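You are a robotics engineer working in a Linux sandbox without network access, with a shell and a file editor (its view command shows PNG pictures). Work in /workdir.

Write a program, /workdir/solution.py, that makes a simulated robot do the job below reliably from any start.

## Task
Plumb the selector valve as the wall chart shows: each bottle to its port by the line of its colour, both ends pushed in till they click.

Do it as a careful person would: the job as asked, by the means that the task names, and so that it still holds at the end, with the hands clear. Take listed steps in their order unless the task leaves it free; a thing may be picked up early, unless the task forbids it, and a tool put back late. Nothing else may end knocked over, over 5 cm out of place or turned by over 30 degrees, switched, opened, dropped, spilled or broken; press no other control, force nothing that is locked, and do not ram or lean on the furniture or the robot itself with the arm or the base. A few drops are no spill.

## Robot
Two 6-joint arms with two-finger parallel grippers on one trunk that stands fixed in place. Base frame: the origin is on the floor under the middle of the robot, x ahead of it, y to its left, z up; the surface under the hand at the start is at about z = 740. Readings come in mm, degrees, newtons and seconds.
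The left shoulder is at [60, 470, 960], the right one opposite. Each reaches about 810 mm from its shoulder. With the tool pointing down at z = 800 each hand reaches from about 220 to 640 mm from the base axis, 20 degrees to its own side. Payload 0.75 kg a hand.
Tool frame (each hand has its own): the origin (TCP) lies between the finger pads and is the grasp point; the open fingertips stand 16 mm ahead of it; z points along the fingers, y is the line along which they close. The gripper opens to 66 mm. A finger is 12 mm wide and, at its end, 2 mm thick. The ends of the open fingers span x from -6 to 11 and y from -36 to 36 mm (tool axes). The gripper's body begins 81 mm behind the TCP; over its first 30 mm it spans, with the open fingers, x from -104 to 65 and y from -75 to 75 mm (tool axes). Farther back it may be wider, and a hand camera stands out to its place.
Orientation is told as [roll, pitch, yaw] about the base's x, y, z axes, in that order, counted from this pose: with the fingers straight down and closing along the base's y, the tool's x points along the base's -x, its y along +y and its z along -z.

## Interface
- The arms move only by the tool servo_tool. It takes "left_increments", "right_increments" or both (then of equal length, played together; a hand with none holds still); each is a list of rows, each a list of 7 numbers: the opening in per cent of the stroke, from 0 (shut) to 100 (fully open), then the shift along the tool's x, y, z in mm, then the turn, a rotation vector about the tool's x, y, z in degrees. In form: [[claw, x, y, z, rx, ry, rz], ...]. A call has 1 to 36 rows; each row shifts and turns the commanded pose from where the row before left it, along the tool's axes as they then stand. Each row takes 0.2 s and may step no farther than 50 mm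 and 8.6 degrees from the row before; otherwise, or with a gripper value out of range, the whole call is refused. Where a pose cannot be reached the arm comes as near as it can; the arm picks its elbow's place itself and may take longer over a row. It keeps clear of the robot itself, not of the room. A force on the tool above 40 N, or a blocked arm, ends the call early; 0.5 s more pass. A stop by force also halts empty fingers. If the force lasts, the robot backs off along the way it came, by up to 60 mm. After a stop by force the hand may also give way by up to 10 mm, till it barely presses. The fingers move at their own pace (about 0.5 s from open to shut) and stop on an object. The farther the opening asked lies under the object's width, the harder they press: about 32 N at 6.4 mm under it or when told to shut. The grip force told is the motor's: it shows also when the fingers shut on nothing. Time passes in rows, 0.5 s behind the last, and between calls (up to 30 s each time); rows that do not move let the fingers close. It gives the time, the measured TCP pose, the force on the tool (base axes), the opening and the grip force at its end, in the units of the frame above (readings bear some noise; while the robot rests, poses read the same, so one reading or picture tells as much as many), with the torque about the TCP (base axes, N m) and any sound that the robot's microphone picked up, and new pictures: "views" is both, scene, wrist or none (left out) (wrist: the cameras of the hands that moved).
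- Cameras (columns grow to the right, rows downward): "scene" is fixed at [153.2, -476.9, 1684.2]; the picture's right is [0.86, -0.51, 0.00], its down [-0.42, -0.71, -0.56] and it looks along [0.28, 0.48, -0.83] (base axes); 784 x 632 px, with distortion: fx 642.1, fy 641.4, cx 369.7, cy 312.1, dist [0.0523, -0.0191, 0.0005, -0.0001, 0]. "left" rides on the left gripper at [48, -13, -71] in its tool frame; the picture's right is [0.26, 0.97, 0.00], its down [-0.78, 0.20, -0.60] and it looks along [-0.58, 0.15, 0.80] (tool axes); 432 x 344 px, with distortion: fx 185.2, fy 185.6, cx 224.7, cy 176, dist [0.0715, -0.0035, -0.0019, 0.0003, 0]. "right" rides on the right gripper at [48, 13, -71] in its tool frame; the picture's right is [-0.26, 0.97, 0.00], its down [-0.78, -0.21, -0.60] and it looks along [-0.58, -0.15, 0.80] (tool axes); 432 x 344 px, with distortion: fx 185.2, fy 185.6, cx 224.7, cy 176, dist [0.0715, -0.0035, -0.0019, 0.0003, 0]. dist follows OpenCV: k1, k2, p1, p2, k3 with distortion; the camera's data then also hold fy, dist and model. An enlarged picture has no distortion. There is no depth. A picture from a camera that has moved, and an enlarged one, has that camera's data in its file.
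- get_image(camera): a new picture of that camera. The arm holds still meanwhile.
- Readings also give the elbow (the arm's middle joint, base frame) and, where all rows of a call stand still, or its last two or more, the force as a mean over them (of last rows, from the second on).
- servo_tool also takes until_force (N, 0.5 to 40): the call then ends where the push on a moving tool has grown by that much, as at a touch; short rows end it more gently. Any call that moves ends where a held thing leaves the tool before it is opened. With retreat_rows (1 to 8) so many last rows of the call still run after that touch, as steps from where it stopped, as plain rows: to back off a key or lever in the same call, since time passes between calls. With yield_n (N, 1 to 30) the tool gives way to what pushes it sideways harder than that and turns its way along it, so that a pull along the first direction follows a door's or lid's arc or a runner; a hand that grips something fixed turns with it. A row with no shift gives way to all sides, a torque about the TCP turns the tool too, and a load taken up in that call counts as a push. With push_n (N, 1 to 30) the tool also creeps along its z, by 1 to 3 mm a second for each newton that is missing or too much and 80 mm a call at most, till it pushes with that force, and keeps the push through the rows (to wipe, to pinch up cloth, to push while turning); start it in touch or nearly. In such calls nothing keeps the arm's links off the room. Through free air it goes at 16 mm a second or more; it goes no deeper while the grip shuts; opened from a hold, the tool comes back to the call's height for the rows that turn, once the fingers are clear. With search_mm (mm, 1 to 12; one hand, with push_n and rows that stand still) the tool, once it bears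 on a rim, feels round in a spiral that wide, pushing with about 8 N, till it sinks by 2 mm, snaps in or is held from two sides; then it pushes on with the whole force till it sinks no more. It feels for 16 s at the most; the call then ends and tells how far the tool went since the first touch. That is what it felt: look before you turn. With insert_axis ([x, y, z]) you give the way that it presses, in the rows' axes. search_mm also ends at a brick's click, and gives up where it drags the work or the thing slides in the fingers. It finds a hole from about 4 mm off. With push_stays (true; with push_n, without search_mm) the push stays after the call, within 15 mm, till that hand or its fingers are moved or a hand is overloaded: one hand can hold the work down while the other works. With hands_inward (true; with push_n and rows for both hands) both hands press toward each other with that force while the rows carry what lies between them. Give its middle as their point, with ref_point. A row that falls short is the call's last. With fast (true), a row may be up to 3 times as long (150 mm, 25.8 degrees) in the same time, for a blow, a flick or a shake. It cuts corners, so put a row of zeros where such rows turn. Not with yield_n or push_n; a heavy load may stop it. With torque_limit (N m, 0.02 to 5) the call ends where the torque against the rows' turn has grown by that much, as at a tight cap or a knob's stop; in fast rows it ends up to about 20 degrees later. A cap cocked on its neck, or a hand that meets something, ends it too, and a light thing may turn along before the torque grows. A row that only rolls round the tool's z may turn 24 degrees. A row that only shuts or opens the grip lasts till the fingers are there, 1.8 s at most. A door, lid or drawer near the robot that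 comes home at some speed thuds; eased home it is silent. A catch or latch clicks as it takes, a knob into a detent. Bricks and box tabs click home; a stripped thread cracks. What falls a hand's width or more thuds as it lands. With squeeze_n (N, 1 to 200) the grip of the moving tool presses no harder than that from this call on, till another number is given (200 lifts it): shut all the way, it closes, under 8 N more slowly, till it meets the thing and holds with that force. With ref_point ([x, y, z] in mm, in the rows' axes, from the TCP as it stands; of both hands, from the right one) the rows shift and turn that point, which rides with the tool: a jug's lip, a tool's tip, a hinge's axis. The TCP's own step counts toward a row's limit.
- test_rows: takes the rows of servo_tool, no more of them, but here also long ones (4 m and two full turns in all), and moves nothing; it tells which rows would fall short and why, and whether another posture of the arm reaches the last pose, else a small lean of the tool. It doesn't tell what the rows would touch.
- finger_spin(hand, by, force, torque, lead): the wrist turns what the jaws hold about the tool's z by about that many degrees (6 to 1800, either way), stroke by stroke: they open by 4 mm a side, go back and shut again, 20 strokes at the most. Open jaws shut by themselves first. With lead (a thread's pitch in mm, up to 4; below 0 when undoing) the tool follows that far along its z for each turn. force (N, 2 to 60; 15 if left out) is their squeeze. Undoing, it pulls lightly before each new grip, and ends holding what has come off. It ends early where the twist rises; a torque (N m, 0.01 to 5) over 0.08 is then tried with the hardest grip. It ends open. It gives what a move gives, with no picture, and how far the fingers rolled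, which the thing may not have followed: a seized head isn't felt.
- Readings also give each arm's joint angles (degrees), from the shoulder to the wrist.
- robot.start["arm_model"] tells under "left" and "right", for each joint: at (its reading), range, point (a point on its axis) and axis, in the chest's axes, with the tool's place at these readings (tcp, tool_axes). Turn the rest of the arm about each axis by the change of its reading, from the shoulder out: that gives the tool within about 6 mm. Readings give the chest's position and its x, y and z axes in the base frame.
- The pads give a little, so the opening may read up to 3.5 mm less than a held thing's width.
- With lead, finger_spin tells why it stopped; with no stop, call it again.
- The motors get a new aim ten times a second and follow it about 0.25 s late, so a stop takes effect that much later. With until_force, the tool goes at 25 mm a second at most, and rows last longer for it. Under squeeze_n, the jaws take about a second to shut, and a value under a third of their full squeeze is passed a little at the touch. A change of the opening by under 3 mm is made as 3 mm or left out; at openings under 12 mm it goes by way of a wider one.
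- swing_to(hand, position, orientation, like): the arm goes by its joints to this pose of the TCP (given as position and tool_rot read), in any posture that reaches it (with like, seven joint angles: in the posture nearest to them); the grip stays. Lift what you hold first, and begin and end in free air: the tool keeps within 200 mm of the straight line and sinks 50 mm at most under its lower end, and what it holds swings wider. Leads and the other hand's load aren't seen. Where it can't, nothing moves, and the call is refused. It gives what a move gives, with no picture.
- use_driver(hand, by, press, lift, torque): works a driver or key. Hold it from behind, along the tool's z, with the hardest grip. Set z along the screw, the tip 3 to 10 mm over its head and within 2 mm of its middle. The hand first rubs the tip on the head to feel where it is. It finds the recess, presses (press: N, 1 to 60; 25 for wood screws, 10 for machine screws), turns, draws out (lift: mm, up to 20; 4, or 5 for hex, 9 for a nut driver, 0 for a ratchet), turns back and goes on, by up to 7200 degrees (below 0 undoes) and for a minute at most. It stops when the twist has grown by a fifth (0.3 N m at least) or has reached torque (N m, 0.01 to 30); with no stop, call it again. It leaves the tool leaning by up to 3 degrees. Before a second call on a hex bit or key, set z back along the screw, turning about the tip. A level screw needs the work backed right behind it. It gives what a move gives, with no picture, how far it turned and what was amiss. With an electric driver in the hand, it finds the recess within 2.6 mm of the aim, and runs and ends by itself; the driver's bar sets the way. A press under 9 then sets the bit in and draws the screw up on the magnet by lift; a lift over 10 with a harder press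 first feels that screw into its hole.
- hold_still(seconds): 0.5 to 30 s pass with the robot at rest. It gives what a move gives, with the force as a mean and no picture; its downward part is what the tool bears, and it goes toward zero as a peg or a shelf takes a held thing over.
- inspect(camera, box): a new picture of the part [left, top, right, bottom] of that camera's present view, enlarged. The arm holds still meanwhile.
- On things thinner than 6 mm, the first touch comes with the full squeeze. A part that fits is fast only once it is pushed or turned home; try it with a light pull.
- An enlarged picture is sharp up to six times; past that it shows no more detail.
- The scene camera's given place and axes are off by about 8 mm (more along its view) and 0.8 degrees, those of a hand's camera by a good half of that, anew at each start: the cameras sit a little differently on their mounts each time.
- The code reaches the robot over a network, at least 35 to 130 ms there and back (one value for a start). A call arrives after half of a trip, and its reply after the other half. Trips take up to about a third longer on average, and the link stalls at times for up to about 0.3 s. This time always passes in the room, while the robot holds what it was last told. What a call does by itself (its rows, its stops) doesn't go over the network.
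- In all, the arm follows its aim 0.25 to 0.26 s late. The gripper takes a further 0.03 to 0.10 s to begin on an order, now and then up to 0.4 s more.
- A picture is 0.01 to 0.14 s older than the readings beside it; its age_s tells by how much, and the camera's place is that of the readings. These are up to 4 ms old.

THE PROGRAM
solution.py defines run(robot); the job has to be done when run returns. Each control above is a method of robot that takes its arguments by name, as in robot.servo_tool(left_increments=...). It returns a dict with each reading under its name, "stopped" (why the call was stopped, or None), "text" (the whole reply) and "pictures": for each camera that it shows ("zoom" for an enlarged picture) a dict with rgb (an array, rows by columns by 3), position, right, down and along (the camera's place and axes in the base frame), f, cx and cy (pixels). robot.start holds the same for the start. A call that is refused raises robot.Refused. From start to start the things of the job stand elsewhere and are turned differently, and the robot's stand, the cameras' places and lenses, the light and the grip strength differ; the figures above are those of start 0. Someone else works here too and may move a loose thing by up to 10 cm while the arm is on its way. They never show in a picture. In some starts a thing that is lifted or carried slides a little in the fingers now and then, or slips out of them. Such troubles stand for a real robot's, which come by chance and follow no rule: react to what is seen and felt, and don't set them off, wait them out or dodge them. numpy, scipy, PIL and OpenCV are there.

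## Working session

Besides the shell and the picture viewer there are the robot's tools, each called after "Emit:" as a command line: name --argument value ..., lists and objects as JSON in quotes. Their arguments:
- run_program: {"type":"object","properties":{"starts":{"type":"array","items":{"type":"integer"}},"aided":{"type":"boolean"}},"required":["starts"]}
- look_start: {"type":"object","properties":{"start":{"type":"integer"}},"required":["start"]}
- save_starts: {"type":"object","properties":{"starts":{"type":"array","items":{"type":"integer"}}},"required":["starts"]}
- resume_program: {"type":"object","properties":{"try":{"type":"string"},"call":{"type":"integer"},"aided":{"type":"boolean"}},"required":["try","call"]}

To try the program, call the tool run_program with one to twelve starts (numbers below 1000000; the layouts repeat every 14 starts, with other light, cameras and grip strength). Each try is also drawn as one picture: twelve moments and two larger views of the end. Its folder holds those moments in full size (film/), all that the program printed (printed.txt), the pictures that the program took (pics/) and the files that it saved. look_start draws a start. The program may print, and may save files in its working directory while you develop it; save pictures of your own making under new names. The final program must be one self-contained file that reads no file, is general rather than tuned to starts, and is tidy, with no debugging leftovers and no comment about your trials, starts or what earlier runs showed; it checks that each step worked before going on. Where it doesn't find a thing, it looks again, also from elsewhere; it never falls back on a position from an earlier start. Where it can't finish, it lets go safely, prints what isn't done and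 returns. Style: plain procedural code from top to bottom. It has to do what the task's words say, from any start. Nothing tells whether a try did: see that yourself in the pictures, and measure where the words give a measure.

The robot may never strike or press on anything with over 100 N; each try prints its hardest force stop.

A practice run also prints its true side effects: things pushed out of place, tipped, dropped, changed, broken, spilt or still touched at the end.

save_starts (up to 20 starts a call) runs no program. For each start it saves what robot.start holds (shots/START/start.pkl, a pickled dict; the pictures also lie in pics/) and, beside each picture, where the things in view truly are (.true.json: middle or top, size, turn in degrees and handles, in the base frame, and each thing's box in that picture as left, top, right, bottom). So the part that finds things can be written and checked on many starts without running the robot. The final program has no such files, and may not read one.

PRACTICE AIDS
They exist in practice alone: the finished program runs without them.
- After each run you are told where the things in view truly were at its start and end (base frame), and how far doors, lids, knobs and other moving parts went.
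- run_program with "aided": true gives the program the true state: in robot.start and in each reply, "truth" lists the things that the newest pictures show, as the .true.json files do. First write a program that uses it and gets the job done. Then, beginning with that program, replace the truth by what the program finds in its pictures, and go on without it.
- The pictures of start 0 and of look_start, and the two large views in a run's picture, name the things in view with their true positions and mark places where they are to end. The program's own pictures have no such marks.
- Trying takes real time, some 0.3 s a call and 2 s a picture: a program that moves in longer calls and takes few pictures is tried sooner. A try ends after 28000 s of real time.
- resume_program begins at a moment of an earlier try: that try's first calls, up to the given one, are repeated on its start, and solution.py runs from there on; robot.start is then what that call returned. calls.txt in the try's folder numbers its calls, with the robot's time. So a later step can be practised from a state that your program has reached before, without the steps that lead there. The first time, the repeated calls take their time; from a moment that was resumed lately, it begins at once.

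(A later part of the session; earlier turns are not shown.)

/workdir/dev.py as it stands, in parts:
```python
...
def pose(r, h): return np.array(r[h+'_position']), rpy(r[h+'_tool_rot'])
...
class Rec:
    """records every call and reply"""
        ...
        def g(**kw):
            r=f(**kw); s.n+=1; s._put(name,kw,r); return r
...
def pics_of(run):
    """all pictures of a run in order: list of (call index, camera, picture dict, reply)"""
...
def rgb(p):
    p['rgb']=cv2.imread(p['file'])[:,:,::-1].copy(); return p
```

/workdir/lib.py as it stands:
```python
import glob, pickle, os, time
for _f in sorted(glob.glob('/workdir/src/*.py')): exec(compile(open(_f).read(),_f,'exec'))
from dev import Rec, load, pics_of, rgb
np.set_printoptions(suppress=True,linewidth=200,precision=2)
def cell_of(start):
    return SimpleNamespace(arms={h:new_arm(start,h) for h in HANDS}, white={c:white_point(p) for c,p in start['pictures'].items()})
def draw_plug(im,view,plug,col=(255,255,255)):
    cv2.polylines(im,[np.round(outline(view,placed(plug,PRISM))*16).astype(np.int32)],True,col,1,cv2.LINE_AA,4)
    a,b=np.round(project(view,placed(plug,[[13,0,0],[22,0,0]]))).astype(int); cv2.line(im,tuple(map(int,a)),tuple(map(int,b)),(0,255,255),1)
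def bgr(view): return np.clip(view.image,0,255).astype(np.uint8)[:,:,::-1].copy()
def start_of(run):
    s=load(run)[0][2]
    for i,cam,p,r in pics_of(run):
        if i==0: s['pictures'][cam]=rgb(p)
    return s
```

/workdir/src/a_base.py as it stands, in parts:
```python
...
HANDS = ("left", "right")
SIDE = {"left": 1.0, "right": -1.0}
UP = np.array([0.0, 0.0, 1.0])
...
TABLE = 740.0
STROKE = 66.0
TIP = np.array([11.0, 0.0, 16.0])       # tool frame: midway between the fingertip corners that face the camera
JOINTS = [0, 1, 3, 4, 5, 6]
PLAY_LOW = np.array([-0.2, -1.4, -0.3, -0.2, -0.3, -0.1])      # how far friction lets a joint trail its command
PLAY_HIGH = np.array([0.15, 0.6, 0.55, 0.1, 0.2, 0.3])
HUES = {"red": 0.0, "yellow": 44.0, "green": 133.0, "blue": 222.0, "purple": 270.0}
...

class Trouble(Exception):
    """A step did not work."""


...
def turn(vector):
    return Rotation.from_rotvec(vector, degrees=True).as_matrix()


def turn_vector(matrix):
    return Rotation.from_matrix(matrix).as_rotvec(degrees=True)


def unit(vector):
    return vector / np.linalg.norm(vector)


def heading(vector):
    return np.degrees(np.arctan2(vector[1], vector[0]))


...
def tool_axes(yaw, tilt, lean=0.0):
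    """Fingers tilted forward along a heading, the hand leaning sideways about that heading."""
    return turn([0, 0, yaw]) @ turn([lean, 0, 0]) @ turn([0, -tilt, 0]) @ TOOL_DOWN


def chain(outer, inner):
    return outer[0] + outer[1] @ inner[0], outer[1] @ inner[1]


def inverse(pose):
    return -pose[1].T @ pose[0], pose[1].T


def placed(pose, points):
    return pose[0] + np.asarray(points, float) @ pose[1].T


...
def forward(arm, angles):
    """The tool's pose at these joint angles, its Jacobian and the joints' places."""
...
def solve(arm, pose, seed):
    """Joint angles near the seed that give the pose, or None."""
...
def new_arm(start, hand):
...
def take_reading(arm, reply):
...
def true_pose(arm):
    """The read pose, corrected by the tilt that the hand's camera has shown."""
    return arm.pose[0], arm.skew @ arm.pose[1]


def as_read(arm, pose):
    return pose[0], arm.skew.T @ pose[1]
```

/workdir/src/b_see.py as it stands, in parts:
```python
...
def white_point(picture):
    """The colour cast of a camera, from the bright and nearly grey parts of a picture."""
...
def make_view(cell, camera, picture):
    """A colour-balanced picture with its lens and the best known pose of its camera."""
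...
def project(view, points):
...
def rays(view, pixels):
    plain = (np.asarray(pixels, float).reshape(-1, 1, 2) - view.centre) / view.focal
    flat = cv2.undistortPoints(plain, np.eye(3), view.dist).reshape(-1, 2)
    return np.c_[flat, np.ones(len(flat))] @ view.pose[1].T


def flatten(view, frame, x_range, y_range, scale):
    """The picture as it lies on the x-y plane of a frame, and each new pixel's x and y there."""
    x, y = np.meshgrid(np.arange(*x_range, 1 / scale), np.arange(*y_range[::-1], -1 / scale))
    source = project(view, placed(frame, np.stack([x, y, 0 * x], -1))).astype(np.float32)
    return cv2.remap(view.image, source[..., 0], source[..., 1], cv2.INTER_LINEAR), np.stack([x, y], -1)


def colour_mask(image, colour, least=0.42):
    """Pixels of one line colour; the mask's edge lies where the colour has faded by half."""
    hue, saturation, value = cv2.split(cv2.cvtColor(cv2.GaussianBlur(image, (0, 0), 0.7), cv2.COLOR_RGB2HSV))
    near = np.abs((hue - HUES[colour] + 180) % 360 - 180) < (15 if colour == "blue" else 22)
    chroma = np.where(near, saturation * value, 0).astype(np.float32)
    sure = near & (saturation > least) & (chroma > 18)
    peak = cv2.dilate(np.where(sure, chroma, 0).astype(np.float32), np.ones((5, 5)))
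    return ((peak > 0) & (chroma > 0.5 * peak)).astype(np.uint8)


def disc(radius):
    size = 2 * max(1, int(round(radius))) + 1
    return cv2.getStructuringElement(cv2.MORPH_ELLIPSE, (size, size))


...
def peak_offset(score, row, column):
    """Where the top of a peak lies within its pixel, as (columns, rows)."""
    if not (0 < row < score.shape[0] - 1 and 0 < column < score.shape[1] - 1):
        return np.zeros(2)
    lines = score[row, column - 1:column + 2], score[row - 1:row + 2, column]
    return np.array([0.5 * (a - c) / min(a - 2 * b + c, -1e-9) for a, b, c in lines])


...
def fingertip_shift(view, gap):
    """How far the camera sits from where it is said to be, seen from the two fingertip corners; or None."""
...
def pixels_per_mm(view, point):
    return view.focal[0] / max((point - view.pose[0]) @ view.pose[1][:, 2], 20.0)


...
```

View /workdir/view/m.png

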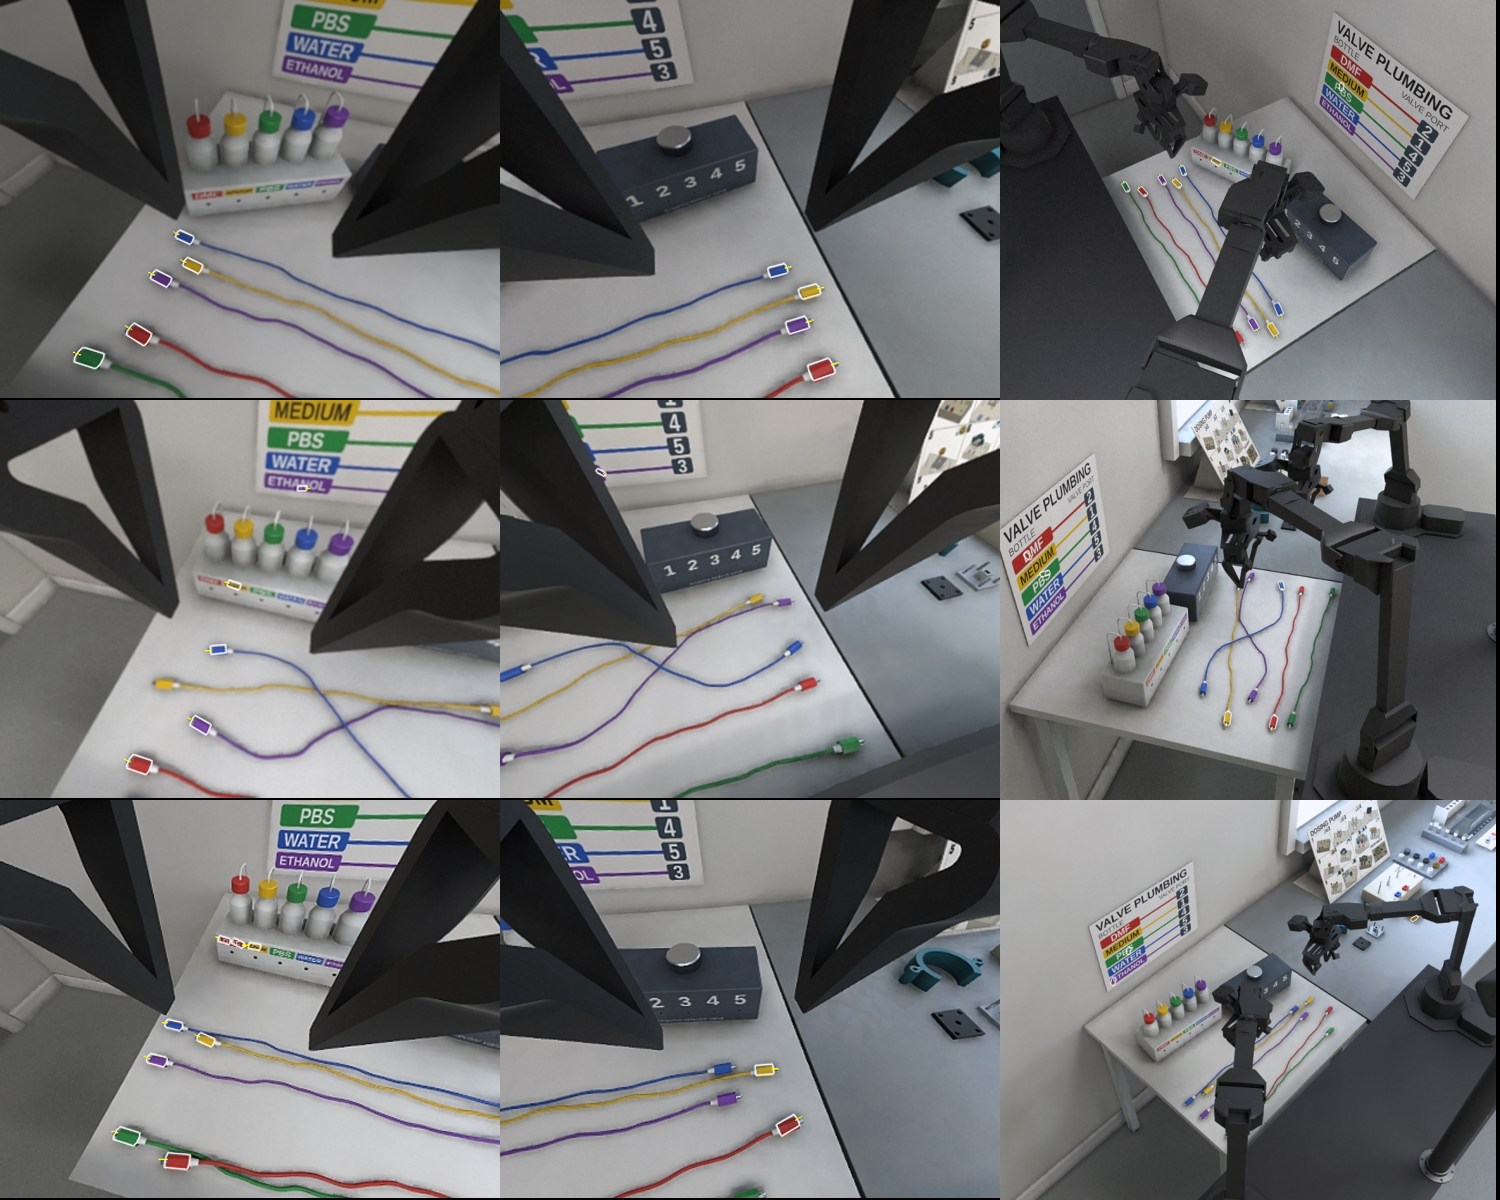

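```bash
cd /workdir; sed -i 's/TIP = np.array(\[11.0, 0.0, 16.0\]) /TIP = np.array([9.0, 0.0, 15.5])  /' src/a_base.py
python3 - <<'EOF'
import cv2, numpy as np
im=cv2.imread('/workdir/view/face_right.png'); g=im.mean(2)
n,lab,st,ce=cv2.connectedComponentsWithStats((g>0.5*(np.percentile(g[100:350,200:1300],97)+np.median(g))).astype(np.uint8))
out=[]
for i in sorted(range(1,n),key=lambda i:st[i,0]):
    if 110<st[i,3]<170 and st[i,2]<130:
        x,y,w,h,a=st[i]; print(st[i]/5,a/25)
        m=(lab==i).astype(np.float32); cx=x+w/2; W=h*0.8
        p=cv2.resize(m[y:y+h,int(cx-W/2):int(cx+W/2)],(8,10),interpolation=cv2.INTER_AREA); out.append(p)
for r in range(10): print('   '.join(''.join('#' if v>0.6 else '+' if v>0.3 else '.' for v in p[r]) for p in out))
EOF
```

```text
[  19.2   88.    17.    32.  1384.8] 276.96
[ 54.4  33.   17.   24.6 896.8] 179.36
[  97.4   32.8   17.2   25.  1152.6] 230.52
[ 141.    32.6   17.4   25.  1161. ] 232.2
[ 184.    32.6   20.    25.4 1265.6] 253.12
[ 229.    32.4   18.2   25.6 1386.2] 277.24
...++...   ..###...   .+####..   ..####..   ....##+.   .######.
.+###...   .####...   .######.   .######.   ...####.   .######.
.+###...   .+.##...   .#+..##.   .##..##+   ..+####.   .##.....
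.+##....   ...##...   .....##.   .....##.   ..##+##.   .##+#+..
..###...   ...##...   ....##+.   ...###+.   .##.+##.   .######.
..###...   ...##...   ...###..   ...####.   +#+.+##.   .#+..##+
..###...   ...##...   ..##+...   .....##+   ########   .....+#+
..+##...   ...##...   .##+....   +##..+#+   ########   +#+..##+
...###..   .++####.   +######.   .######.   ....+##.   .######.
...###..   +######+   .######+   ..####+.   .....#+.   ..####..
```

```bash
cd /workdir; python3 - <<'EOF'
s=open('src/a_base.py').read()
s=s.replace('''

class Trouble''','''
# A face's frame lies in the middle of its row of sockets: x to the right, y up, z out towards the robot.
# Over each socket is a mark: a coloured label on the bottle station, a number on the valve.
FACES = {"station": dict(width=270.0, pitch=50.0, height=33.0, mark_size=(46.0, 18.0)),
         "valve": dict(width=240.0, pitch=44.0, height=36.0, mark_size=(18.0, 25.5))}
MARK_PLACE = {**{colour: (0.0, 24.0) for colour in HUES},
              1: (0.0, 27.5), 2: (0.0, 28.2), 3: (0.6, 28.5), 4: (0.8, 28.1), 5: (-0.1, 28.8)}
DIGITS = """
..###... .+####.. ..####.. ....##+. .######.
.####... .######. .######. ...####. .######.
.+.##... .#+..##. .##..##+ ..+####. .##.....
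...##... .....##. .....##. ..##+##. .##+#+..
...##... ....##+. ...###+. .##.+##. .######.
...##... ...###.. ...####. +#+.+##. .#+..##+
...##... ..##+... .....##+ ######## .....+#+
...##... .##+.... +##..+#+ ######## +#+..##+
.++####. +######. .######. ....+##. .######.
+######+ .######+ ..####+. .....#+. ..####..
"""
GLYPHS = np.array([[[".+#".index(c) / 2 for c in word] for word in row.split()]
                   for row in DIGITS.strip().splitlines()], np.float32).transpose(1, 0, 2)


class Trouble''')
open('src/a_base.py','w').write(s)
EOF
cat > src/c_face.py <<'EOF'

# ---------------------------------------------------------------- the faces of the station and the valve

def face_axes(yaw):
    """The axes of an upright face whose sockets lead in along this heading."""
    return turn([0, 0, yaw]) @ np.array([[0.0, 0, -1], [-1, 0, 0], [0, 1, 0]])


def socket_place(kind, index):
    return np.array([(index - 2) * FACES[kind]["pitch"], 0.0, 0.0])


def mark_place(kind, index, name):
    return socket_place(kind, index) + [*MARK_PLACE[name], 0.0]


def digit_scores(mask):
    """How much an upright blob looks like each of the digits 1 to 5."""
    left, top, width, height = cv2.boundingRect(mask)
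    patch = cv2.getRectSubPix(mask.astype(np.float32), (max(int(0.8 * height), 2), height),
                              (left + (width - 1) / 2, top + (height - 1) / 2))
    small = cv2.resize(patch, (8, 10), interpolation=cv2.INTER_AREA)
    return np.array([cv2.matchTemplate(small, glyph, cv2.TM_CCOEFF_NORMED)[0, 0] for glyph in GLYPHS])


def print_mask(image, size):
    """Light print of about this size in pixels on a dark ground; the edge lies at half its contrast."""
    grey = cv2.GaussianBlur(image.min(2), (0, 0), 0.6)
    window = np.ones((int(size) | 1,) * 2)
    ground = cv2.morphologyEx(grey, cv2.MORPH_OPEN, window)
    peak = cv2.dilate(grey - ground, window)
    return ((peak > 0.6 * ground + 12) & (grey - ground > 0.5 * peak)).astype(np.uint8)


def mark_blobs(image, kind, size):
    """Blobs that may be marks, as (name, middle, filled mask, box)."""
    masks = {colour: colour_mask(image, colour, 0.33) for colour in HUES} if kind == "station" else {None: print_mask(image, size)}
    for name, mask in masks.items():
        count, labels, stats, _ = cv2.connectedComponentsWithStats(mask)
        for label in range(1, count):
            left, top, width, height, area = stats[label]
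            if area < 10 or max(width, height) < 0.6 * size:
                continue
            blob = np.pad((labels[top:top + height, left:left + width] == label).astype(np.uint8), height)
            if name:
                cv2.fillConvexPoly(blob, cv2.convexHull(cv2.findNonZero(blob)), 1)
            middle = cv2.findNonZero(blob)[:, 0].mean(0) + [left - height, top - height]
            yield name, middle, blob, (width, height)


def find_marks(image, grid, kind, scale, slack):
    """The whole marks in a flattened face, as (name, place)."""
    wide, high = FACES[kind]["mark_size"]
    marks = []
    for name, middle, blob, size in mark_blobs(image, kind, 10 * scale):
        width, height = np.array(size) / scale
        if name:
            whole = abs(width - wide) < 1.2 + slack * wide and abs(blob.sum() / scale ** 2 / wide / high - 0.98) < 0.08 + 2 * slack
        else:
            scores = digit_scores(blob)
            name = int(scores.argmax()) + 1
            whole = abs(height - high) < 1.5 + 1.5 * slack * high and abs(width - wide) < 3 + slack * high and scores.max() > 0.8 - 2 * slack
        if whole:
            marks.append((name, grid[0, 0] + middle * [1, -1] / scale))
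    return marks


def find_sockets(image, grid, kind, scale, least=0.7):
    """Dark round holes in a flattened face, as (likeness, place), the best first."""
    reach = int(5.5 * scale)
    radius = np.hypot(*np.mgrid[-reach:reach + 1, -reach:reach + 1]) / scale
    shades = (-1.0, -0.4) if kind == "station" else (-0.6, 1.0)
    shape = cv2.GaussianBlur(np.select([radius < 3.0, radius < 3.8], shades, 0).astype(np.float32), (0, 0), 0.45 * scale)
    score = cv2.matchTemplate(cv2.GaussianBlur(image.mean(2), (0, 0), 0.25 * scale), shape, cv2.TM_CCOEFF_NORMED)
    tops = np.argwhere((score > least) & (score == cv2.dilate(score, disc(3 * scale))))
    found = [(score[row, column], grid[row + reach, column + reach] + peak_offset(score, row, column) * [1, -1] / scale)
             for row, column in tops]
    return sorted(found, key=lambda socket: -socket[0])


def fit_face(view, kind, names, guess):
    """The pose of a face as this view shows it, starting from a guess; or None.

    names are its marks from left to right.  The pose may lean, as far as the camera's pose is wrong.
    """
    scale, face = 3.0, guess
    half = FACES[kind]["width"] / 2
    for slack in (0.2, 0.06, 0.0):
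        margin = 10 + 200 * slack
        image, grid = flatten(view, face, (-half - margin, half + margin), (-10 - margin, 45 + margin), scale)
        marks = [(mark_place(kind, names.index(name), name)[:2], at)
                 for name, at in find_marks(image, grid, kind, scale, slack) if name in names]
        if not marks:
            return None
        sockets = [at for _, at in find_sockets(image, grid, kind, scale, 0.6)]
        candidates = marks + [(socket_place(kind, index)[:2], at) for index in range(5) for at in sockets]
        pairs = []
        for model, at in marks:
            agree = [(m, a) for m, a in candidates
                     if np.linalg.norm(a - m - at + model) < 2.0 + slack * (15 + np.linalg.norm(m - model))]
            pairs = max(pairs, agree, key=len)
        models = np.array([[*model, 0.0] for model, _ in pairs])
        if len(pairs) < 4 or np.ptp(models[:, 0]) < 40 or np.ptp(models[:, 1]) < 15:
            return None
        seen = project(view, placed(face, [[*at, 0.0] for _, at in pairs]))
        noise = max(0.15 * pixels_per_mm(view, face[0]), 0.2)
        upright = face_axes(heading(-face[1][:, 2]))

        def residuals(change):
            off = (project(view, placed((face[0] + change[:3], turn(change[3:]) @ upright), models)) - seen).ravel() / noise
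            return np.r_[off / (1 + off * off / 9) ** 0.4, change[3:5] / 3.0]

        fit = least_squares(residuals, np.r_[0, 0, 0, turn_vector(face[1] @ upright.T)])
        face = face[0] + fit.x[:3], turn(fit.x[3:]) @ upright
    good = np.abs(fit.fun[:-2]).reshape(-1, 2).max(1) < 3
    view.pairs = models, seen
    on_row = good & (models[:, 1] == 0)
    return face if good.sum() >= 5 and on_row.sum() >= 2 and np.ptp(models[good, 0]) > 80 else None


def face_guesses(view, kind, names):
    """Rows of evenly spaced marks at the right height, as (names from left to right, pose), the best first."""
    blobs = [(name, middle) for name, middle, blob, size in mark_blobs(view.image, kind, 7) if max(size) < 110]
    if len(blobs) < 3:
        return []
    pixels = np.array([middle for _, middle in blobs])
    directions = rays(view, pixels)
    pitch = FACES[kind]["pitch"]
    rise = MARK_PLACE["red" if kind == "station" else 3][1]
    drop = view.pose[0][2] - TABLE - FACES[kind]["height"] - rise
    spots = directions / np.maximum(-directions[:, 2:], 1e-3)
    guesses = []
    for a, b in permutations(np.nonzero(directions[:, 2] < -0.15)[0], 2):
        along = spots[b] - spots[a]
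        for first, last in ((0, 4), (0, 3), (1, 4), (0, 2), (2, 4))[:5 if names else 1]:
            depth = (last - first) * pitch / np.linalg.norm(along)
            if abs(depth - drop) > 20 + 0.25 * drop or abs(heading(along) + 90) > 60:
                continue
            row = view.pose[0] + depth * spots[a] + np.outer(np.arange(5) - first, unit(along) * pitch)
            apart = np.linalg.norm(project(view, row)[:, None] - pixels, axis=2) / pixels_per_mm(view, row[2])
            hits = apart.min(1) < 7
            seen = [blobs[i][0] for i in apart.argmin(1)] if kind == "station" else [1, 2, 3, 4, 5]
            if names:
                hits &= [found == name for found, name in zip(seen, names)]
            if hits.sum() >= 3 if names else hits.all() and len(set(seen)) == 5:
                guesses.append((hits.sum() - abs(depth - drop) / 50, names or seen,
                                (row[2] - rise * UP, face_axes(heading(along) + 90))))
    return [guess[1:] for guess in sorted(guesses, key=lambda guess: -guess[0])]

EOF
cat > t8.py <<'EOF'
from lib import *
run='runs/003_start0'; cell=cell_of(start_of(run))
cell.arms['left'].tip_shift=np.array([1.3-2,6.95,3.1-.5]); cell.arms['right'].tip_shift=np.array([-5.2-2,-3.3,3.7-.5])
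TR={'left':([538,138],28,'station',list(HUES)),'right':([601,-161],7,'valve',[1,2,3,4,5])}
for ci,cam,p,r in pics_of(run):
    if ci==0 or cam=='zoom': continue
    c,yaw,kind,names=TR[cam]; A=face_axes(yaw); F=np.array([*c,740.+FACES[kind]['height']])+50*A[:,2]
    v=make_view(cell,cam,rgb(p)); t=time.time(); g=face_guesses(v,kind,names); t1=time.time()-t
    f=fit_face(v,kind,names,(F,A)); s=''
    if f:
        tool=chain((F,A),chain(inverse(f),v.tool)); s=f'n={len(v.pairs[0])} rot {turn_vector(tool[1]@v.tool[1].T)} pos {tool[0]-v.tool[0]}'
    print(ci,cam,len(g),g[0][1][0]-F if g else '',round(t1,2),round(time.time()-t,2),s)
EOF
python3 t8.py
```

```text
1 left 10 [29.71 26.9   9.28] 0.03 0.27 
8 left 7 [31.72 11.66  5.33] 0.02 0.23 
9 left 3 [14.02  6.51 12.31] 0.02 0.18 
10 left 1 [-4.06 -1.23 13.78] 0.02 0.22 
11 left 2 [54.34 23.91 -6.56] 0.02 0.23 
12 left 5 [51.32 19.1   2.96] 0.02 0.25 
13 left 4 [ 1.51 13.23 12.57] 0.02 0.23 
14 left 0  0.02 0.23 
15 left 0  0.01 0.27 
16 left 2 [19.93 16.33 14.53] 0.02 0.24 
17 left 3 [ 5.08 -2.67 16.66] 0.02 0.18 
18 left 8 [25.23  5.22 18.57] 0.02 0.23 
19 left 6 [49.85 -6.69 -0.79] 0.02 0.24 
20 left 9 [-0.54 35.57  9.57] 0.02 0.2 
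21 left 6 [34.73 12.36  2.47] 0.02 0.24 
22 left 0  0.03 0.24 
24 left 0  0.02 0.18 
26 left 0  0.02 0.13 
28 left 6 [18.13  2.53  6.12] 0.03 0.28 
31 right 20 [ 14.39 -33.52   7.79] 0.02 0.19 n=8 rot [ 1.41 -0.78 -3.39] pos [-10.04  -2.63  -9.25]
38 right 9 [ 10.37 -34.4    5.76] 0.01 0.2 n=9 rot [ 1.72 -1.1  -3.31] pos [-5.54 -5.53 -6.93]
39 right 13 [ 5.65  4.79 -2.97] 0.01 0.2 n=6 rot [ 1.77 -1.75 -3.4 ] pos [-3.81 -5.72 -6.07]
40 right 45 [-12.29  93.81   6.3 ] 0.03 0.2 n=8 rot [ 1.77 -0.45 -2.99] pos [-2.   -4.59 -4.85]
41 right 37 [  7.71 -28.85   0.43] 0.02 0.21 n=5 rot [ 1.89 -1.96 -3.41] pos [-3.15 -7.11 -6.15]
42 right 124 [  45.21 -115.59   -9.43] 0.04 0.23 
43 right 191 [-5.74 -0.63  0.92] 0.04 0.24 n=5 rot [ 1.79 -1.5  -3.37] pos [-0.99 -6.42 -5.59]
44 right 26 [-80.18   5.11  -0.01] 0.02 0.2 
45 right 11 [-84.84 -22.78 -17.74] 0.01 0.23 n=7 rot [ 1.43 -2.2  -3.34] pos [ 1.55 -7.11 -8.54]
46 right 136 [-1.47 11.62  7.83] 0.04 0.24 n=5 rot [ 1.57 -1.16 -3.82] pos [-0.4  -5.99 -6.67]
47 right 57 [12.26  6.53  0.57] 0.03 0.21 n=8 rot [ 1.79 -0.86 -3.17] pos [-5.95 -0.   -7.07]
48 right 20 [ 2.41 12.13 -0.57] 0.02 0.19 n=8 rot [ 1.48 -1.96 -3.95] pos [-2.82 -9.26 -8.82]
49 right 29 [ 11.76 -31.9   12.72] 0.02 0.2 n=8 rot [ 1.39 -0.61 -2.83] pos [-7.54 -2.57 -9.5 ]
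50 right 41 [-0.25  9.87 -3.55] 0.02 0.2 n=10 rot [ 2.56 -1.72 -3.13] pos [-4.34 -4.5  -5.49]
51 right 18 [11.95  8.39  4.39] 0.02 0.2 n=10 rot [ 1.67 -0.42 -2.78] pos [-11.42  -1.96  -7.99]
52 right 9 [ 16.6  -41.67   5.19] 0.02 0.19 n=8 rot [ 1.9  -1.16 -2.24] pos [-14.04   1.74  -7.95]
54 right 2 [ 14.28 -85.77  14.93] 0.01 0.17 
56 right 0  0.01 0.07 
58 right 33 [12.92  1.96  1.79] 0.03 0.2 n=10 rot [ 1.9  -0.49 -2.2 ] pos [-12.14   1.4   -5.82]
```

```bash
cd /workdir; rm -f view/m.png; cat > t9.py <<'EOF'
from lib import *
run='runs/003_start0'; cell=cell_of(start_of(run))
cell.arms['left'].tip_shift=np.array([1.3-2,6.95,3.1-.5])
A=face_axes(28); F=np.array([538,138,773.])+50*A[:,2]; ims=[]
for ci,cam,p,r in pics_of(run):
    if ci in (9,15,17):
        v=make_view(cell,cam,rgb(p)); im,grid=flatten(v,(F,A),(-160,160),(-45,55),3)
        print([(n,(np.array(s)/3).round(1),b.sum()/9,(grid[0,0]+m*[1,-1]/3).round(1)) for n,m,b,s in mark_blobs(im,'station',30) if s[0]>90]); print([(round(float(a),2),b) for a,b in find_sockets(im,grid,'station',3)])
        ims.append(im.clip(0,255).astype(np.uint8)[:,:,::-1])
cv2.imwrite('view/m.png',np.vstack(ims))
EOF
python3 t9.py | sed 's/np.float64//g; s/array//g'
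```

```text
[('yellow', ([38.7, 15.7]), (530.7777777777778), ([-39.2,  48. ])), ('blue', ([30.3, 18.3]), (458.0), ([40.7, 40.6])), ('purple', ([46.3, 18. ]), (598.5555555555555), ([100.3,  34.1]))]
[(0.99, ([94.96, 12.48])), (0.98, ([46.76, 17.8 ])), (0.98, ([ 0.35, 22.96])), (0.98, ([-44.29,  27.92])), (0.79, ([-6.73, 41.21])), (0.74, ([-39.86,  49.46])), (0.73, ([-28.88,  48.29])), (0.71, ([-16.07,  42.93]))]
[('yellow', ([43.3, 18.7]), (692.5555555555555), ([-37.6,  42.1])), ('green', ([44.7, 18.7]), (720.5555555555555), ([ 8.3, 39. ])), ('blue', ([33. , 18.3]), (532.8888888888889), ([49.3, 36. ]))]
[(1.0, ([54.44, 12.71])), (0.99, ([-39.22,  20.36])), (0.99, ([ 6.56, 16.56])), (0.77, ([-1.04, 34.96])), (0.7, ([-9.83, 44.66])), (0.7, ([-22.75,  41.44]))]
[('red', ([34.7, 14.7]), (344.3333333333333), ([-76.5,  47.2])), ('yellow', ([44., 19.]), (733.2222222222222), ([-39.1,  45.9])), ('blue', ([46.7, 19.7]), (768.2222222222222), ([55.1, 37.2]))]
[(0.98, ([53.58, 14.02])), (0.98, ([ 5.58, 19.01])), (0.98, ([-40.65,  23.74])), (0.97, ([-85.47,  28.25])), (0.8, ([-1.92, 37.91])), (0.76, ([-36.48,  45.94])), (0.76, ([-50.3 ,  47.22])), (0.73, ([-11.25,  47.52])), (0.73, ([-25.48,  44.9 ])), (0.71, ([-11.65,  39.25]))]
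```

View /workdir/view/m.png

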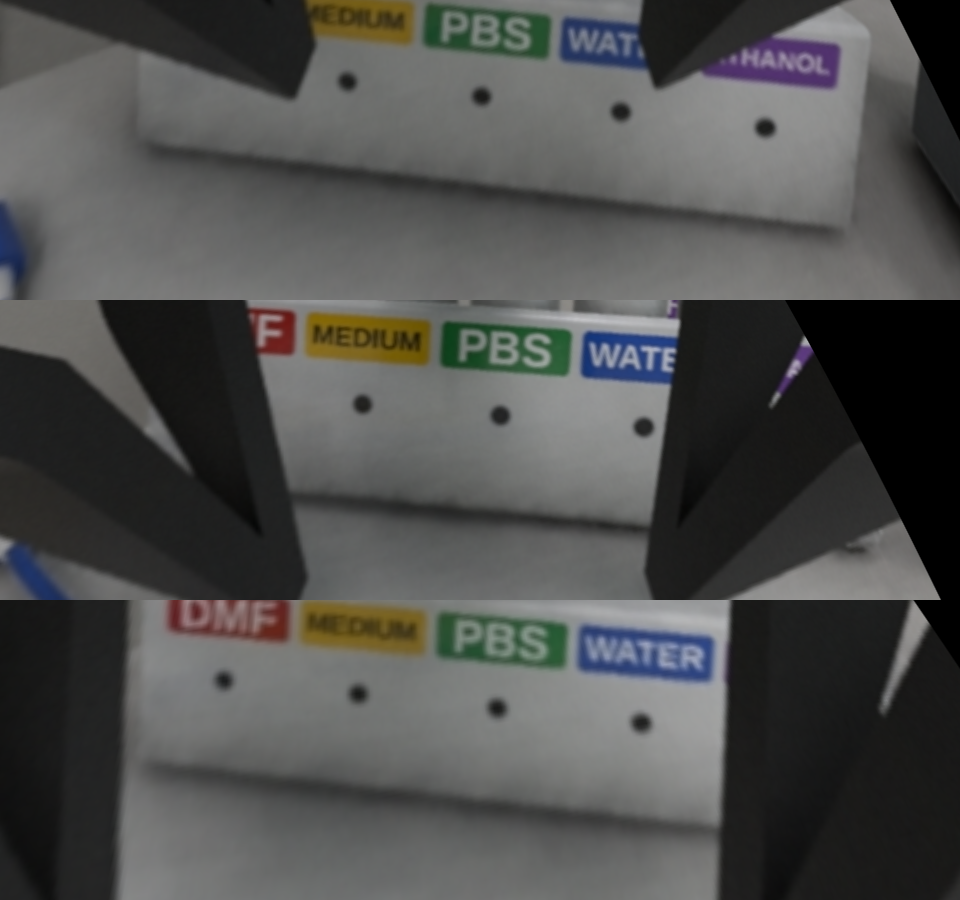

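```bash
cd /workdir; python3 - <<'EOF'
s=open('src/b_see.py').read()
s=s.replace("def colour_mask(image, colour, least=0.42):","def colour_mask(image, colour, least=0.42, window=5):").replace("np.ones((5, 5)))\n    return ((peak > 0)","np.ones((window, window)))\n    return ((peak > 0)")
open('src/b_see.py','w').write(s)
s=open('src/c_face.py').read()
s=s.replace("""    masks = {colour: colour_mask(image, colour, 0.33) for colour in HUES} if kind == "station" else {None: print_mask(image, size)}
""","""    if kind == "station":
        masks = {colour: cv2.morphologyEx(colour_mask(image, colour, 0.3, int(size / 2) | 1), cv2.MORPH_CLOSE, disc(size / 4))
                 for colour in HUES}
    else:
        masks = {None: print_mask(image, size)}
""")
s=s.replace("(-10 - margin, 45 + margin)","(-margin, 40 + margin)")
open('src/c_face.py','w').write(s)
s=open('src/a_base.py').read()
s=s.replace("mark_size=(46.0, 18.0)","mark_size=(46.0, 16.8)")
open('src/a_base.py','w').write(s)
EOF
python3 t8.py | grep left
cat > src/d_move.py <<'EOF'

# ---------------------------------------------------------------- moving and looking

def new_cell(robot):
    start = robot.start
    return SimpleNamespace(robot=robot, arms={hand: new_arm(start, hand) for hand in HANDS},
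                           white={camera: white_point(picture) for camera, picture in start["pictures"].items()},
                           faces={}, lying={})


def between(start, end, step=40.0, angle=7.5):
    """The poses of the rows that lead straight from one pose to another."""
    rotation = turn_vector(end[1] @ start[1].T)
    count = int(np.ceil(max(np.linalg.norm(end[0] - start[0]) / step, np.linalg.norm(rotation) / angle, 1)))
    return [(start[0] + (end[0] - start[0]) * share, turn(rotation * share) @ start[1])
            for share in np.arange(1, count + 1) / count]


def drive(cell, paths, **options):
    """Send the commanded poses of one or both hands as rows; gives the last reply."""
    length = max(len(path) for path in paths.values())
    for first in range(0, length, 36):
        rows = {}
        for hand, path in paths.items():
            arm = cell.arms[hand]
            rows[hand + "_increments"] = []
            for index in range(first, min(first + 36, length)):
                pose = path[min(index, len(path) - 1)]
                shift, axes = chain(inverse(arm.aim), pose)
                rows[hand + "_increments"].append([float(value) for value in (arm.claw, *shift, *turn_vector(axes))])
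                arm.aim = pose[0], Rotation.from_matrix(pose[1]).as_matrix()
        reply = cell.robot.servo_tool(**rows, **options)
        cut_short = bool(reply["stopped"]) or "out of reach" in reply["text"]
        for arm in cell.arms.values():
            take_reading(arm, reply)
            if arm.hand in paths and (cut_short or "push_n" in options):
                arm.aim = arm.pose
        if cut_short:
            break
    return reply


def with_play(arm, goal, gain=1.0):
    """The command that brings the read pose to the goal although each joint trails its command."""
    wanted = solve(arm, goal, arm.angles)
    commanded = solve(arm, arm.aim, arm.angles)
    if wanted is None or commanded is None:
        return goal
    change, lag = wanted - arm.angles, commanded - arm.angles
    needed = np.where(change > 0, np.maximum(lag, gain * PLAY_HIGH), np.minimum(lag, gain * PLAY_LOW))
    share = np.clip(np.abs(change) / [0.08, 0.12, 0.12, 0.25, 0.25, 0.4], 0, 1) ** 2
    return forward(arm, wanted + lag + share * (needed - lag))[0]


def miss(arm, goal):
    """How far the read pose is from a goal, in mm and in degrees."""
    return np.linalg.norm(goal[0] - arm.pose[0]), np.linalg.norm(turn_vector(goal[1] @ arm.pose[1].T))


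def settle(cell, hand, goal, within=0.7, step=20.0, tries=7):
    """Bring the hand to a nearby pose, correcting by its readings; tells whether nothing stopped it."""
    arm = cell.arms[hand]
    goal = as_read(arm, goal)
    for _ in range(tries):
        distance, angle = miss(arm, goal)
        if distance < within and angle < 0.4 + 0.5 * within:
            break
        path = between(arm.aim, with_play(arm, goal), step, 5.0)
        if drive(cell, {hand: path + path[-1:]})["stopped"]:
            return False
    return True


def snap(cell, camera):
    return make_view(cell, camera, cell.robot.get_image(camera=camera)["pictures"][camera])


def zoom(cell, camera, points, margin=8.0):
    """An enlarged view of these points, with so many mm round them; None where they are out of sight."""
    picture = cell.robot.start["pictures"][camera]
    whole = make_view(cell, camera, picture)
    if camera in HANDS:
        arm = cell.arms[camera]
        whole.pose = chain(true_pose(arm), (arm.mount[0] + arm.tip_shift, arm.mount[1]))
    pixels = project(whole, points)
    size = np.array(picture["rgb"].shape[1::-1], float)
    pad = margin * pixels_per_mm(whole, np.mean(points, axis=0))
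    low, high = np.maximum(pixels.min(0) - pad, 0), np.minimum(pixels.max(0) + pad, size)
    if (high <= low).any():
        return None
    half = size / 2 * np.clip(((high - low) / size).max(), 1 / 6, 1)
    middle = np.clip((low + high) / 2, half, size - half)
    box = [int(round(value)) for value in (*(middle - half), *(middle + half))]
    return make_view(cell, camera, cell.robot.inspect(camera=camera, box=box)["pictures"]["zoom"])

EOF
cat >> dev.py <<'EOF'
def logto(path='out.txt'):
    f=open(path,'w')
    def L(*a): print(*a,file=f,flush=True)
    return L
EOF
cat > solution.py <<'EOF'
import sys; sys.path.insert(0,'/workdir')
from lib import *
from dev import logto
def run(robot):
    robot=Rec(robot); L=logto(); cell=new_cell(robot)
    def go(h,pose,tol=3):
        a=cell.arms[h]; drive(cell,{h:between(a.aim,as_read(a,pose))}); n=robot.n; settle(cell,h,pose,tol); L('go',h,pose[0],miss(a,as_read(a,pose)),robot.n-n)
    home={h:cell.arms[h].pose for h in HANDS}
    for h,kind in (('left','station'),('right','valve')):
        a=cell.arms[h]
        go(h,(np.array([300,150*SIDE[h],960.]),tool_axes(0,0)))
        v=zoom(cell,h,placed(a.pose,[TIP+[0,33,0],TIP-[0,33,0]]),18); a.tip_shift=fingertip_shift(v,a.gap); L(a.tip_shift)
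        go(h,(np.array([340,150*SIDE[h],950.]),tool_axes(0,40)))
        v=snap(cell,h); g=face_guesses(v,kind,None); L(len(g))
        for names,guess in g[:4]:
            v=zoom(cell,h,placed(guess,[[-135,0,0],[135,0,0],[-135,40,0],[135,40,0]]),15); f=fit_face(v,kind,names,guess); L(names,guess[0],f)
            if f: break
        yaw=heading(-f[1][:,2]); A=face_axes(yaw)
        for u,d,z,t in ((0,90,20,35),(-50,70,20,35),(-100,70,20,35),(50,70,20,35),(0,170,20,38),(0,70,60,30),(0,50,90,25)):
            u*=SIDE[h]
            go(h,(f[0]+A@[u,z,d],tool_axes(yaw,t,-10*SIDE[h] if u*SIDE[h]>0 else 0)),0.7)
            v=zoom(cell,h,placed((f[0],A),[[u-80,-35,0],[u+80,-35,0],[u-80,50,0],[u+80,50,0]]),5); f2=fit_face(v,kind,names,(f[0],A))
            if f2: L('  face',f2[0],turn_vector(f2[1]@A.T),len(v.pairs[0]))
        go(h,(np.array([300,150*SIDE[h],960.]),tool_axes(0,0)))
    go('left',(np.array([330,130,880.]),tool_axes(0,0)))
    go('right',(np.array([330,-130,900.]),tool_axes(0,0)))
    go('right',(np.array([330,-130,900.]),tool_axes(90,30)))
    v=snap(cell,'right'); zoom(cell,'right',[cell.arms['left'].pose[0]+[0,0,40]],75)
    go('right',(np.array([330,-130,900.]),tool_axes(0,0)))
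    go('left',(np.array([330,130,880.]),tool_axes(-90,0)))
    cell.arms['left'].claw=20; drive(cell,{'left':[cell.arms['left'].aim]*3})
    go('right',(np.array([330,-130,900.]),tool_axes(90,30)))
    zoom(cell,'right',[cell.arms['left'].pose[0]+[0,0,40]],75)
EOF
```

```text
1 left 8 [29.83 26.46  9.11] 0.03 0.27 
8 left 8 [32.34 11.76  4.82] 0.02 0.25 
9 left 2 [13.87  6.68 12.37] 0.02 0.24 
10 left 1 [-3.91 -1.17 13.65] 0.02 0.25 n=5 rot [-3.48 -1.9   3.72] pos [-11.03  -4.72 -14.3 ]
11 left 1 [28.25 16.23  8.44] 0.02 0.2 
12 left 4 [40.08 17.56  8.47] 0.02 0.25 
13 left 0  0.02 0.24 
14 left 0  0.02 0.28 
15 left 0  0.02 0.26 n=5 rot [-3.7  -1.43  3.43] pos [ -8.94  -2.83 -14.24]
16 left 0  0.02 0.27 
17 left 3 [ 4.73 -3.05 16.85] 0.02 0.27 
18 left 7 [68.4  54.1  -0.64] 0.02 0.27 
19 left 7 [51.73 -6.95 -1.74] 0.02 0.26 
20 left 9 [-3.19 33.83 10.95] 0.02 0.26 
21 left 3 [32.84 11.23  3.66] 0.02 0.26 
22 left 0  0.02 0.26 
24 left 0  0.02 0.12 
26 left 0  0.02 0.12 
28 left 7 [16.65  2.18  7.4 ] 0.03 0.24 
```

Emit:
run_program --starts '[0]'

```text
start 0: the program crashed; ended at 4 s after 5 calls; force stops 0; side effects: none; picture: runs/004_start0/film.png
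truly, at the start (base frame, mm): green line middle [237.0, 9.0, 743.0]; green connector middle [227.0, 250.0, 747.0], turned -2.0 degrees; red line middle [272.0, -30.0, 743.0]; red connector middle [261.0, 210.0, 747.0], turned -10.0 degrees; red connector middle [283.0, -271.0, 747.0], turned -3.0 degrees; purple line middle [327.0, -22.0, 743.0]; purple connector middle [325.0, 219.0, 747.0], turned -7.0 degrees; purple connector middle [328.0, -263.0, 747.0], turned -4.0 degrees; yellow line middle [358.0, -55.0, 743.0]; yellow connector middle [356.0, 186.0, 747.0], turned -7.0 degrees; yellow connector middle [359.0, -295.0, 747.0], turned -6.0 degrees; blue line middle [395.0, -23.0, 743.0]; blue connector middle [392.0, 218.0, 747.0], turned -5.0 degrees; blue connector middle [397.0, -263.0, 747.0], turned -6.0 degrees; bottle station middle [538.0, 138.0, 826.0], turned -62.0 degrees; selector valve middle [601.0, -161.0, 797.0], turned -83.0 degrees
truly, at the end (base frame, mm): green line middle [237.0, 9.0, 743.0]; green connector middle [227.0, 250.0, 747.0], turned -2.0 degrees; red line middle [272.0, -30.0, 743.0]; red connector middle [261.0, 210.0, 747.0], turned -10.0 degrees; red connector middle [283.0, -271.0, 747.0], turned -3.0 degrees; purple line middle [327.0, -22.0, 743.0]; purple connector middle [325.0, 219.0, 747.0], turned -7.0 degrees; purple connector middle [328.0, -263.0, 747.0], turned -4.0 degrees; yellow line middle [358.0, -55.0, 743.0]; yellow connector middle [356.0, 186.0, 747.0], turned -7.0 degrees; yellow connector middle [359.0, -295.0, 747.0], turned -6.0 degrees; blue line middle [395.0, -23.0, 743.0]; blue connector middle [392.0, 218.0, 747.0], turned -5.0 degrees; blue connector middle [397.0, -263.0, 747.0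], turned -6.0 degrees; bottle station middle [538.0, 138.0, 826.0], turned -62.0 degrees; selector valve middle [601.0, -161.0, 797.0], turned -83.0 degrees
Traceback (most recent call last):
  File "solution.py", line 18, in run
    yaw=heading(-f[1][:,2]); A=face_axes(yaw)
                 ^
UnboundLocalError: cannot access local variable 'f' where it is not associated with a value
```

```bash
cd /workdir; R=$(ls -d runs/* | tail -1); echo $R; sed 's/np.float64//g; s/array//g' $R/out.txt | cut -c1-150
```

```text
runs/004_start0
go left [300. 150. 960.] ((0.8246211251235405), (0.24487766449526893)) 1
[-0.64  7.05  2.43]
go left [340. 150. 950.] ((1.3601470508735276), (0.5798374916646248)) 0
0
```

```bash
cd /workdir; rm -f view/m.png; cat > t9.py <<'EOF'
from lib import *
run='runs/004_start0'; cell=cell_of(start_of(run))
cell.arms['left'].tip_shift=np.array([1.3-2,6.95,3.1-.5])
ci,cam,p,r=pics_of(run)[-1]; v=make_view(cell,cam,rgb(p)); im=cv2.resize(bgr(v),None,fx=2,fy=2)
for n,m,b,s in mark_blobs(v.image,'station',7): cv2.circle(im,tuple(int(x) for x in 2*m+.5),3,(255,255,255)); print(n,m,s,end='; ')
print()
run='runs/003_start0'; A=face_axes(28); F=np.array([538,138,773.])+50*A[:,2]; ims=[]
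for ci,cam,p,r in pics_of(run):
    if ci in (9,17):
        v=make_view(cell,cam,rgb(p)); i2,grid=flatten(v,(F,A),(-144,144),(-35,80),3)
        print([(n,(np.array(s)/3).round(1),round(b.sum()/9/46/16.8,2)) for n,m,b,s in mark_blobs(i2,'station',30) if s[0]>90])
cv2.imwrite('view/m.png',im[::-1,::-1])
EOF
python3 t9.py | sed 's/np.float64//g; s/np.int32//g; s/array//g'
```

```text
red [262.21 107.79] ((39), (13)); red [252.39 180.39] ((25), (20)); red [144.91 228.55] ((87), (28)); yellow [312.32   0.79] ((8), (3)); yellow [226.47 105.8 ] ((35), (13)); yellow [220.78 175.22] ((24), (20)); yellow [151.19 214.02] ((83), (29)); green [181.63 103.18] ((6), (9)); green [203.07 103.69] ((12), (10)); green [191.52 169.8 ] ((21), (17)); green [149.37 197.94] ((26), (17)); green [180.78 205.35] ((22), (16)); blue [258.15  14.89] ((67), (34)); blue [308.27  39.68] ((30), (26)); blue [163.73 101.56] ((30), (12)); blue [164.98 165.55] ((21), (18)); blue [167.41 187.68] ((59), (25)); purple [135.99  99.51] ((27), (10)); purple [157.34 169.18] ((55), (31)); 
[('yellow', ([36.3, 17.3]), (0.67)), ('green', ([42. , 18.3]), (0.82)), ('purple', ([45.7, 16.7]), (0.71))]
[('red', ([41.3, 18. ]), (0.83)), ('yellow', ([45. , 18.3]), (0.85)), ('green', ([44., 19.]), (0.9)), ('blue', ([45.7, 19. ]), (0.94))]
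```

View /workdir/view/m.png

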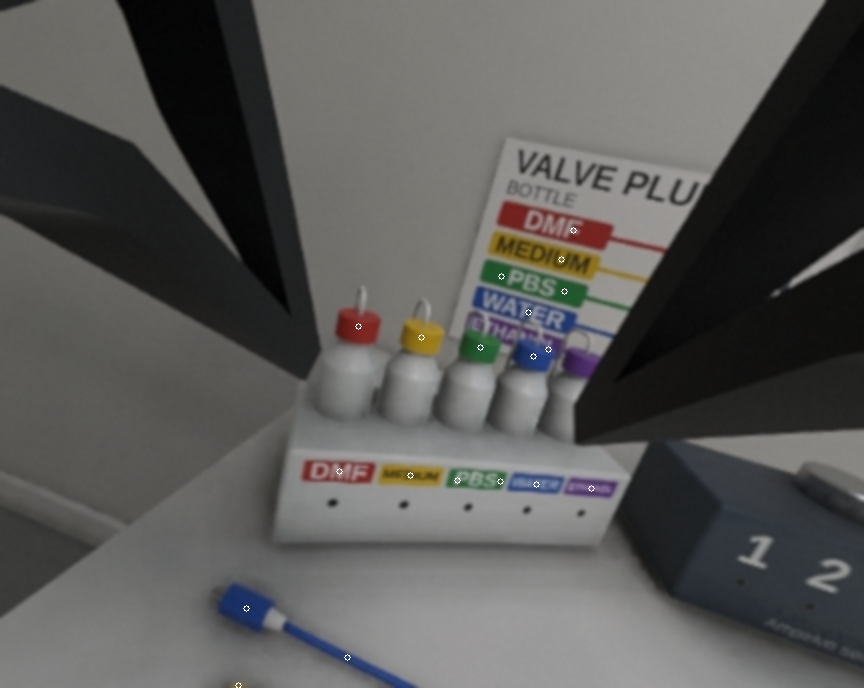

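```bash
cd /workdir; python3 - <<'EOF'
s=open('src/b_see.py').read()
s=s.replace("def colour_mask(image, colour, least=0.42, window=5):","def colour_mask(image, colour, least=0.42, window=5, fade=0.5):").replace("(chroma > 0.5 * peak)","(chroma > fade * peak)").replace("the mask's edge lies where the colour has faded by half","the mask's edge lies where the colour has faded to that share")
open('src/b_see.py','w').write(s)
s=open('src/c_face.py').read()
s=s.replace("colour_mask(image, colour, 0.3, int(size / 2) | 1)","colour_mask(image, colour, 0.25, int(size / 2) | 3, 0.4)").replace("disc(size / 4))","disc(size / 3))")
s=s.replace("""        pairs = []
        for model, at in marks:""","""        if os.environ.get('DBG'): print(slack,[(m,a.round(1)) for m,a in marks],[(n,(np.array(s)/3).round(1),round(b.sum()/9/46/16.8,2)) for n,m,b,s in mark_blobs(image,kind,30) if s[0]>90],np.round(sockets[:5],1).tolist())
        pairs = []
        for model, at in marks:""")
open('src/c_face.py','w').write(s)
EOF
python3 t9.py | head -1 | sed 's/np.float64//g; s/np.int32//g; s/array//g' | cut -c1-500; python3 t8.py | grep left;  DBG=1 python3 t8.py | grep -B3 -E "^(8|17) left" | sed 's/np.float64//g; s/np.int32//g; s/array//g'
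```

```text
red [262.2  107.52] ((39), (14)); red [252.22 180.17] ((25), (21)); red [145.   228.85] ((88), (29)); yellow [312.39   1.07] ((10), (4)); yellow [226.4  105.59] ((36), (14)); yellow [220.68 175.13] ((25), (22)); yellow [151.3  213.95] ((83), (29)); green [193.42 103.92] ((31), (11)); green [191.42 169.59] ((21), (19)); green [164.13 201.3 ] ((55), (24)); blue [258.45  15.04] ((67), (34)); blue [308.18  39.68] ((31), (27)); blue [163.76 101.81] ((30), (13)); blue [165.1  165.31] ((21), (18)); blu
1 left 11 [28.97 26.12  9.75] 0.03 0.31 
8 left 6 [21.84  0.19 12.07] 0.02 0.3 
9 left 2 [16.63  6.48 11.01] 0.02 0.3 
10 left 1 [-3.45 -1.15 13.39] 0.02 0.3 n=5 rot [-3.54 -1.84  3.66] pos [-10.96  -4.53 -14.24]
11 left 1 [39.04 19.31  1.77] 0.02 0.29 
12 left 2 [40.43 17.7   8.29] 0.02 0.31 
13 left 0  0.02 0.29 
14 left 0  0.02 0.32 
15 left 0  0.02 0.3 n=5 rot [-3.88 -0.94  3.64] pos [ -8.86  -3.13 -13.5 ]
16 left 0  0.02 0.3 
17 left 2 [ 4.5  -3.04 16.92] 0.02 0.3 
18 left 5 [70.82 53.61  0.19] 0.02 0.36 
19 left 5 [47.35 -4.81 -0.52] 0.02 0.3 
20 left 7 [-2.29 34.43 10.27] 0.02 0.3 
21 left 5 [33.76 11.52  3.06] 0.03 0.3 
22 left 1 [ 97.55  40.91 -69.48] 0.02 0.23 
24 left 0  0.02 0.25 
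26 left 0  0.03 0.15 
28 left 3 [17.16  2.25  7.04] 0.03 0.26 
1 left 11 [28.97 26.12  9.75] 0.02 0.36 
0.2 [(([-50.,  24.]), ([-43.6,  53.2])), (([ 0., 24.]), ([ 2.2, 48.7])), (([50., 24.]), ([47.8, 44. ])), (([50., 24.]), ([-155.5,  -29.7]))] [('yellow', ([44.7, 19. ]), (0.9)), ('green', ([43.7, 19.7]), (0.93)), ('blue', ([44.3, 20. ]), (0.91)), ('blue', ([38.7, 43. ]), (1.42)), ('purple', ([31.3, 16.3]), (0.43))] [[94.9, 16.8], [47.0, 21.9], [0.5, 26.6], [-44.7, 31.4], [-6.7, 45.2]]
0.06 [(([-50.,  24.]), ([-47.8,  47.3])), (([ 0., 24.]), ([-0.8, 39.9])), (([50., 24.]), ([48.4, 32. ]))] [('yellow', ([44.7, 21. ]), (0.89)), ('green', ([46., 22.]), (0.99)), ('blue', ([49. , 23.3]), (1.05)), ('purple', ([37.3, 18. ]), (0.56))] [[46.5, 9.4], [100.1, -0.0], [-3.1, 17.9], [-49.2, 26.0], [-10.5, 37.0]]
8 left 6 [21.84  0.19 12.07] 0.02 0.35 
--
16 left 0  0.02 0.36 
0.2 [(([-100.,   24.]), ([-83.6,  50.1])), (([-50.,  24.]), ([-39.9,  45.9])), (([ 0., 24.]), ([ 7. , 41.5])), (([50., 24.]), ([55.1, 37.2]))] [('red', ([42.7, 19. ]), (0.89)), ('yellow', ([46., 19.]), (0.93)), ('green', ([44.7, 19.7]), (0.98)), ('blue', ([46.7, 20. ]), (1.0))] [[53.6, 14.0], [5.6, 19.0], [-40.7, 23.7], [-85.5, 28.2], [-1.9, 37.9]]
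0.06 [(([-100.,   24.]), ([-100.2,   24. ]))] [('red', ([49.7, 19. ]), (1.12)), ('yellow', ([52.3, 18.3]), (1.18)), ('green', ([52.7, 19.7]), (1.25)), ('blue', ([54.7, 19.3]), (1.3))] [[-47.7, 0.4], [5.1, 0.6], [-98.7, 0.2], [60.4, 0.7], [-46.3, 25.0]]
17 left 2 [ 4.5  -3.04 16.92] 0.02 0.36 
```

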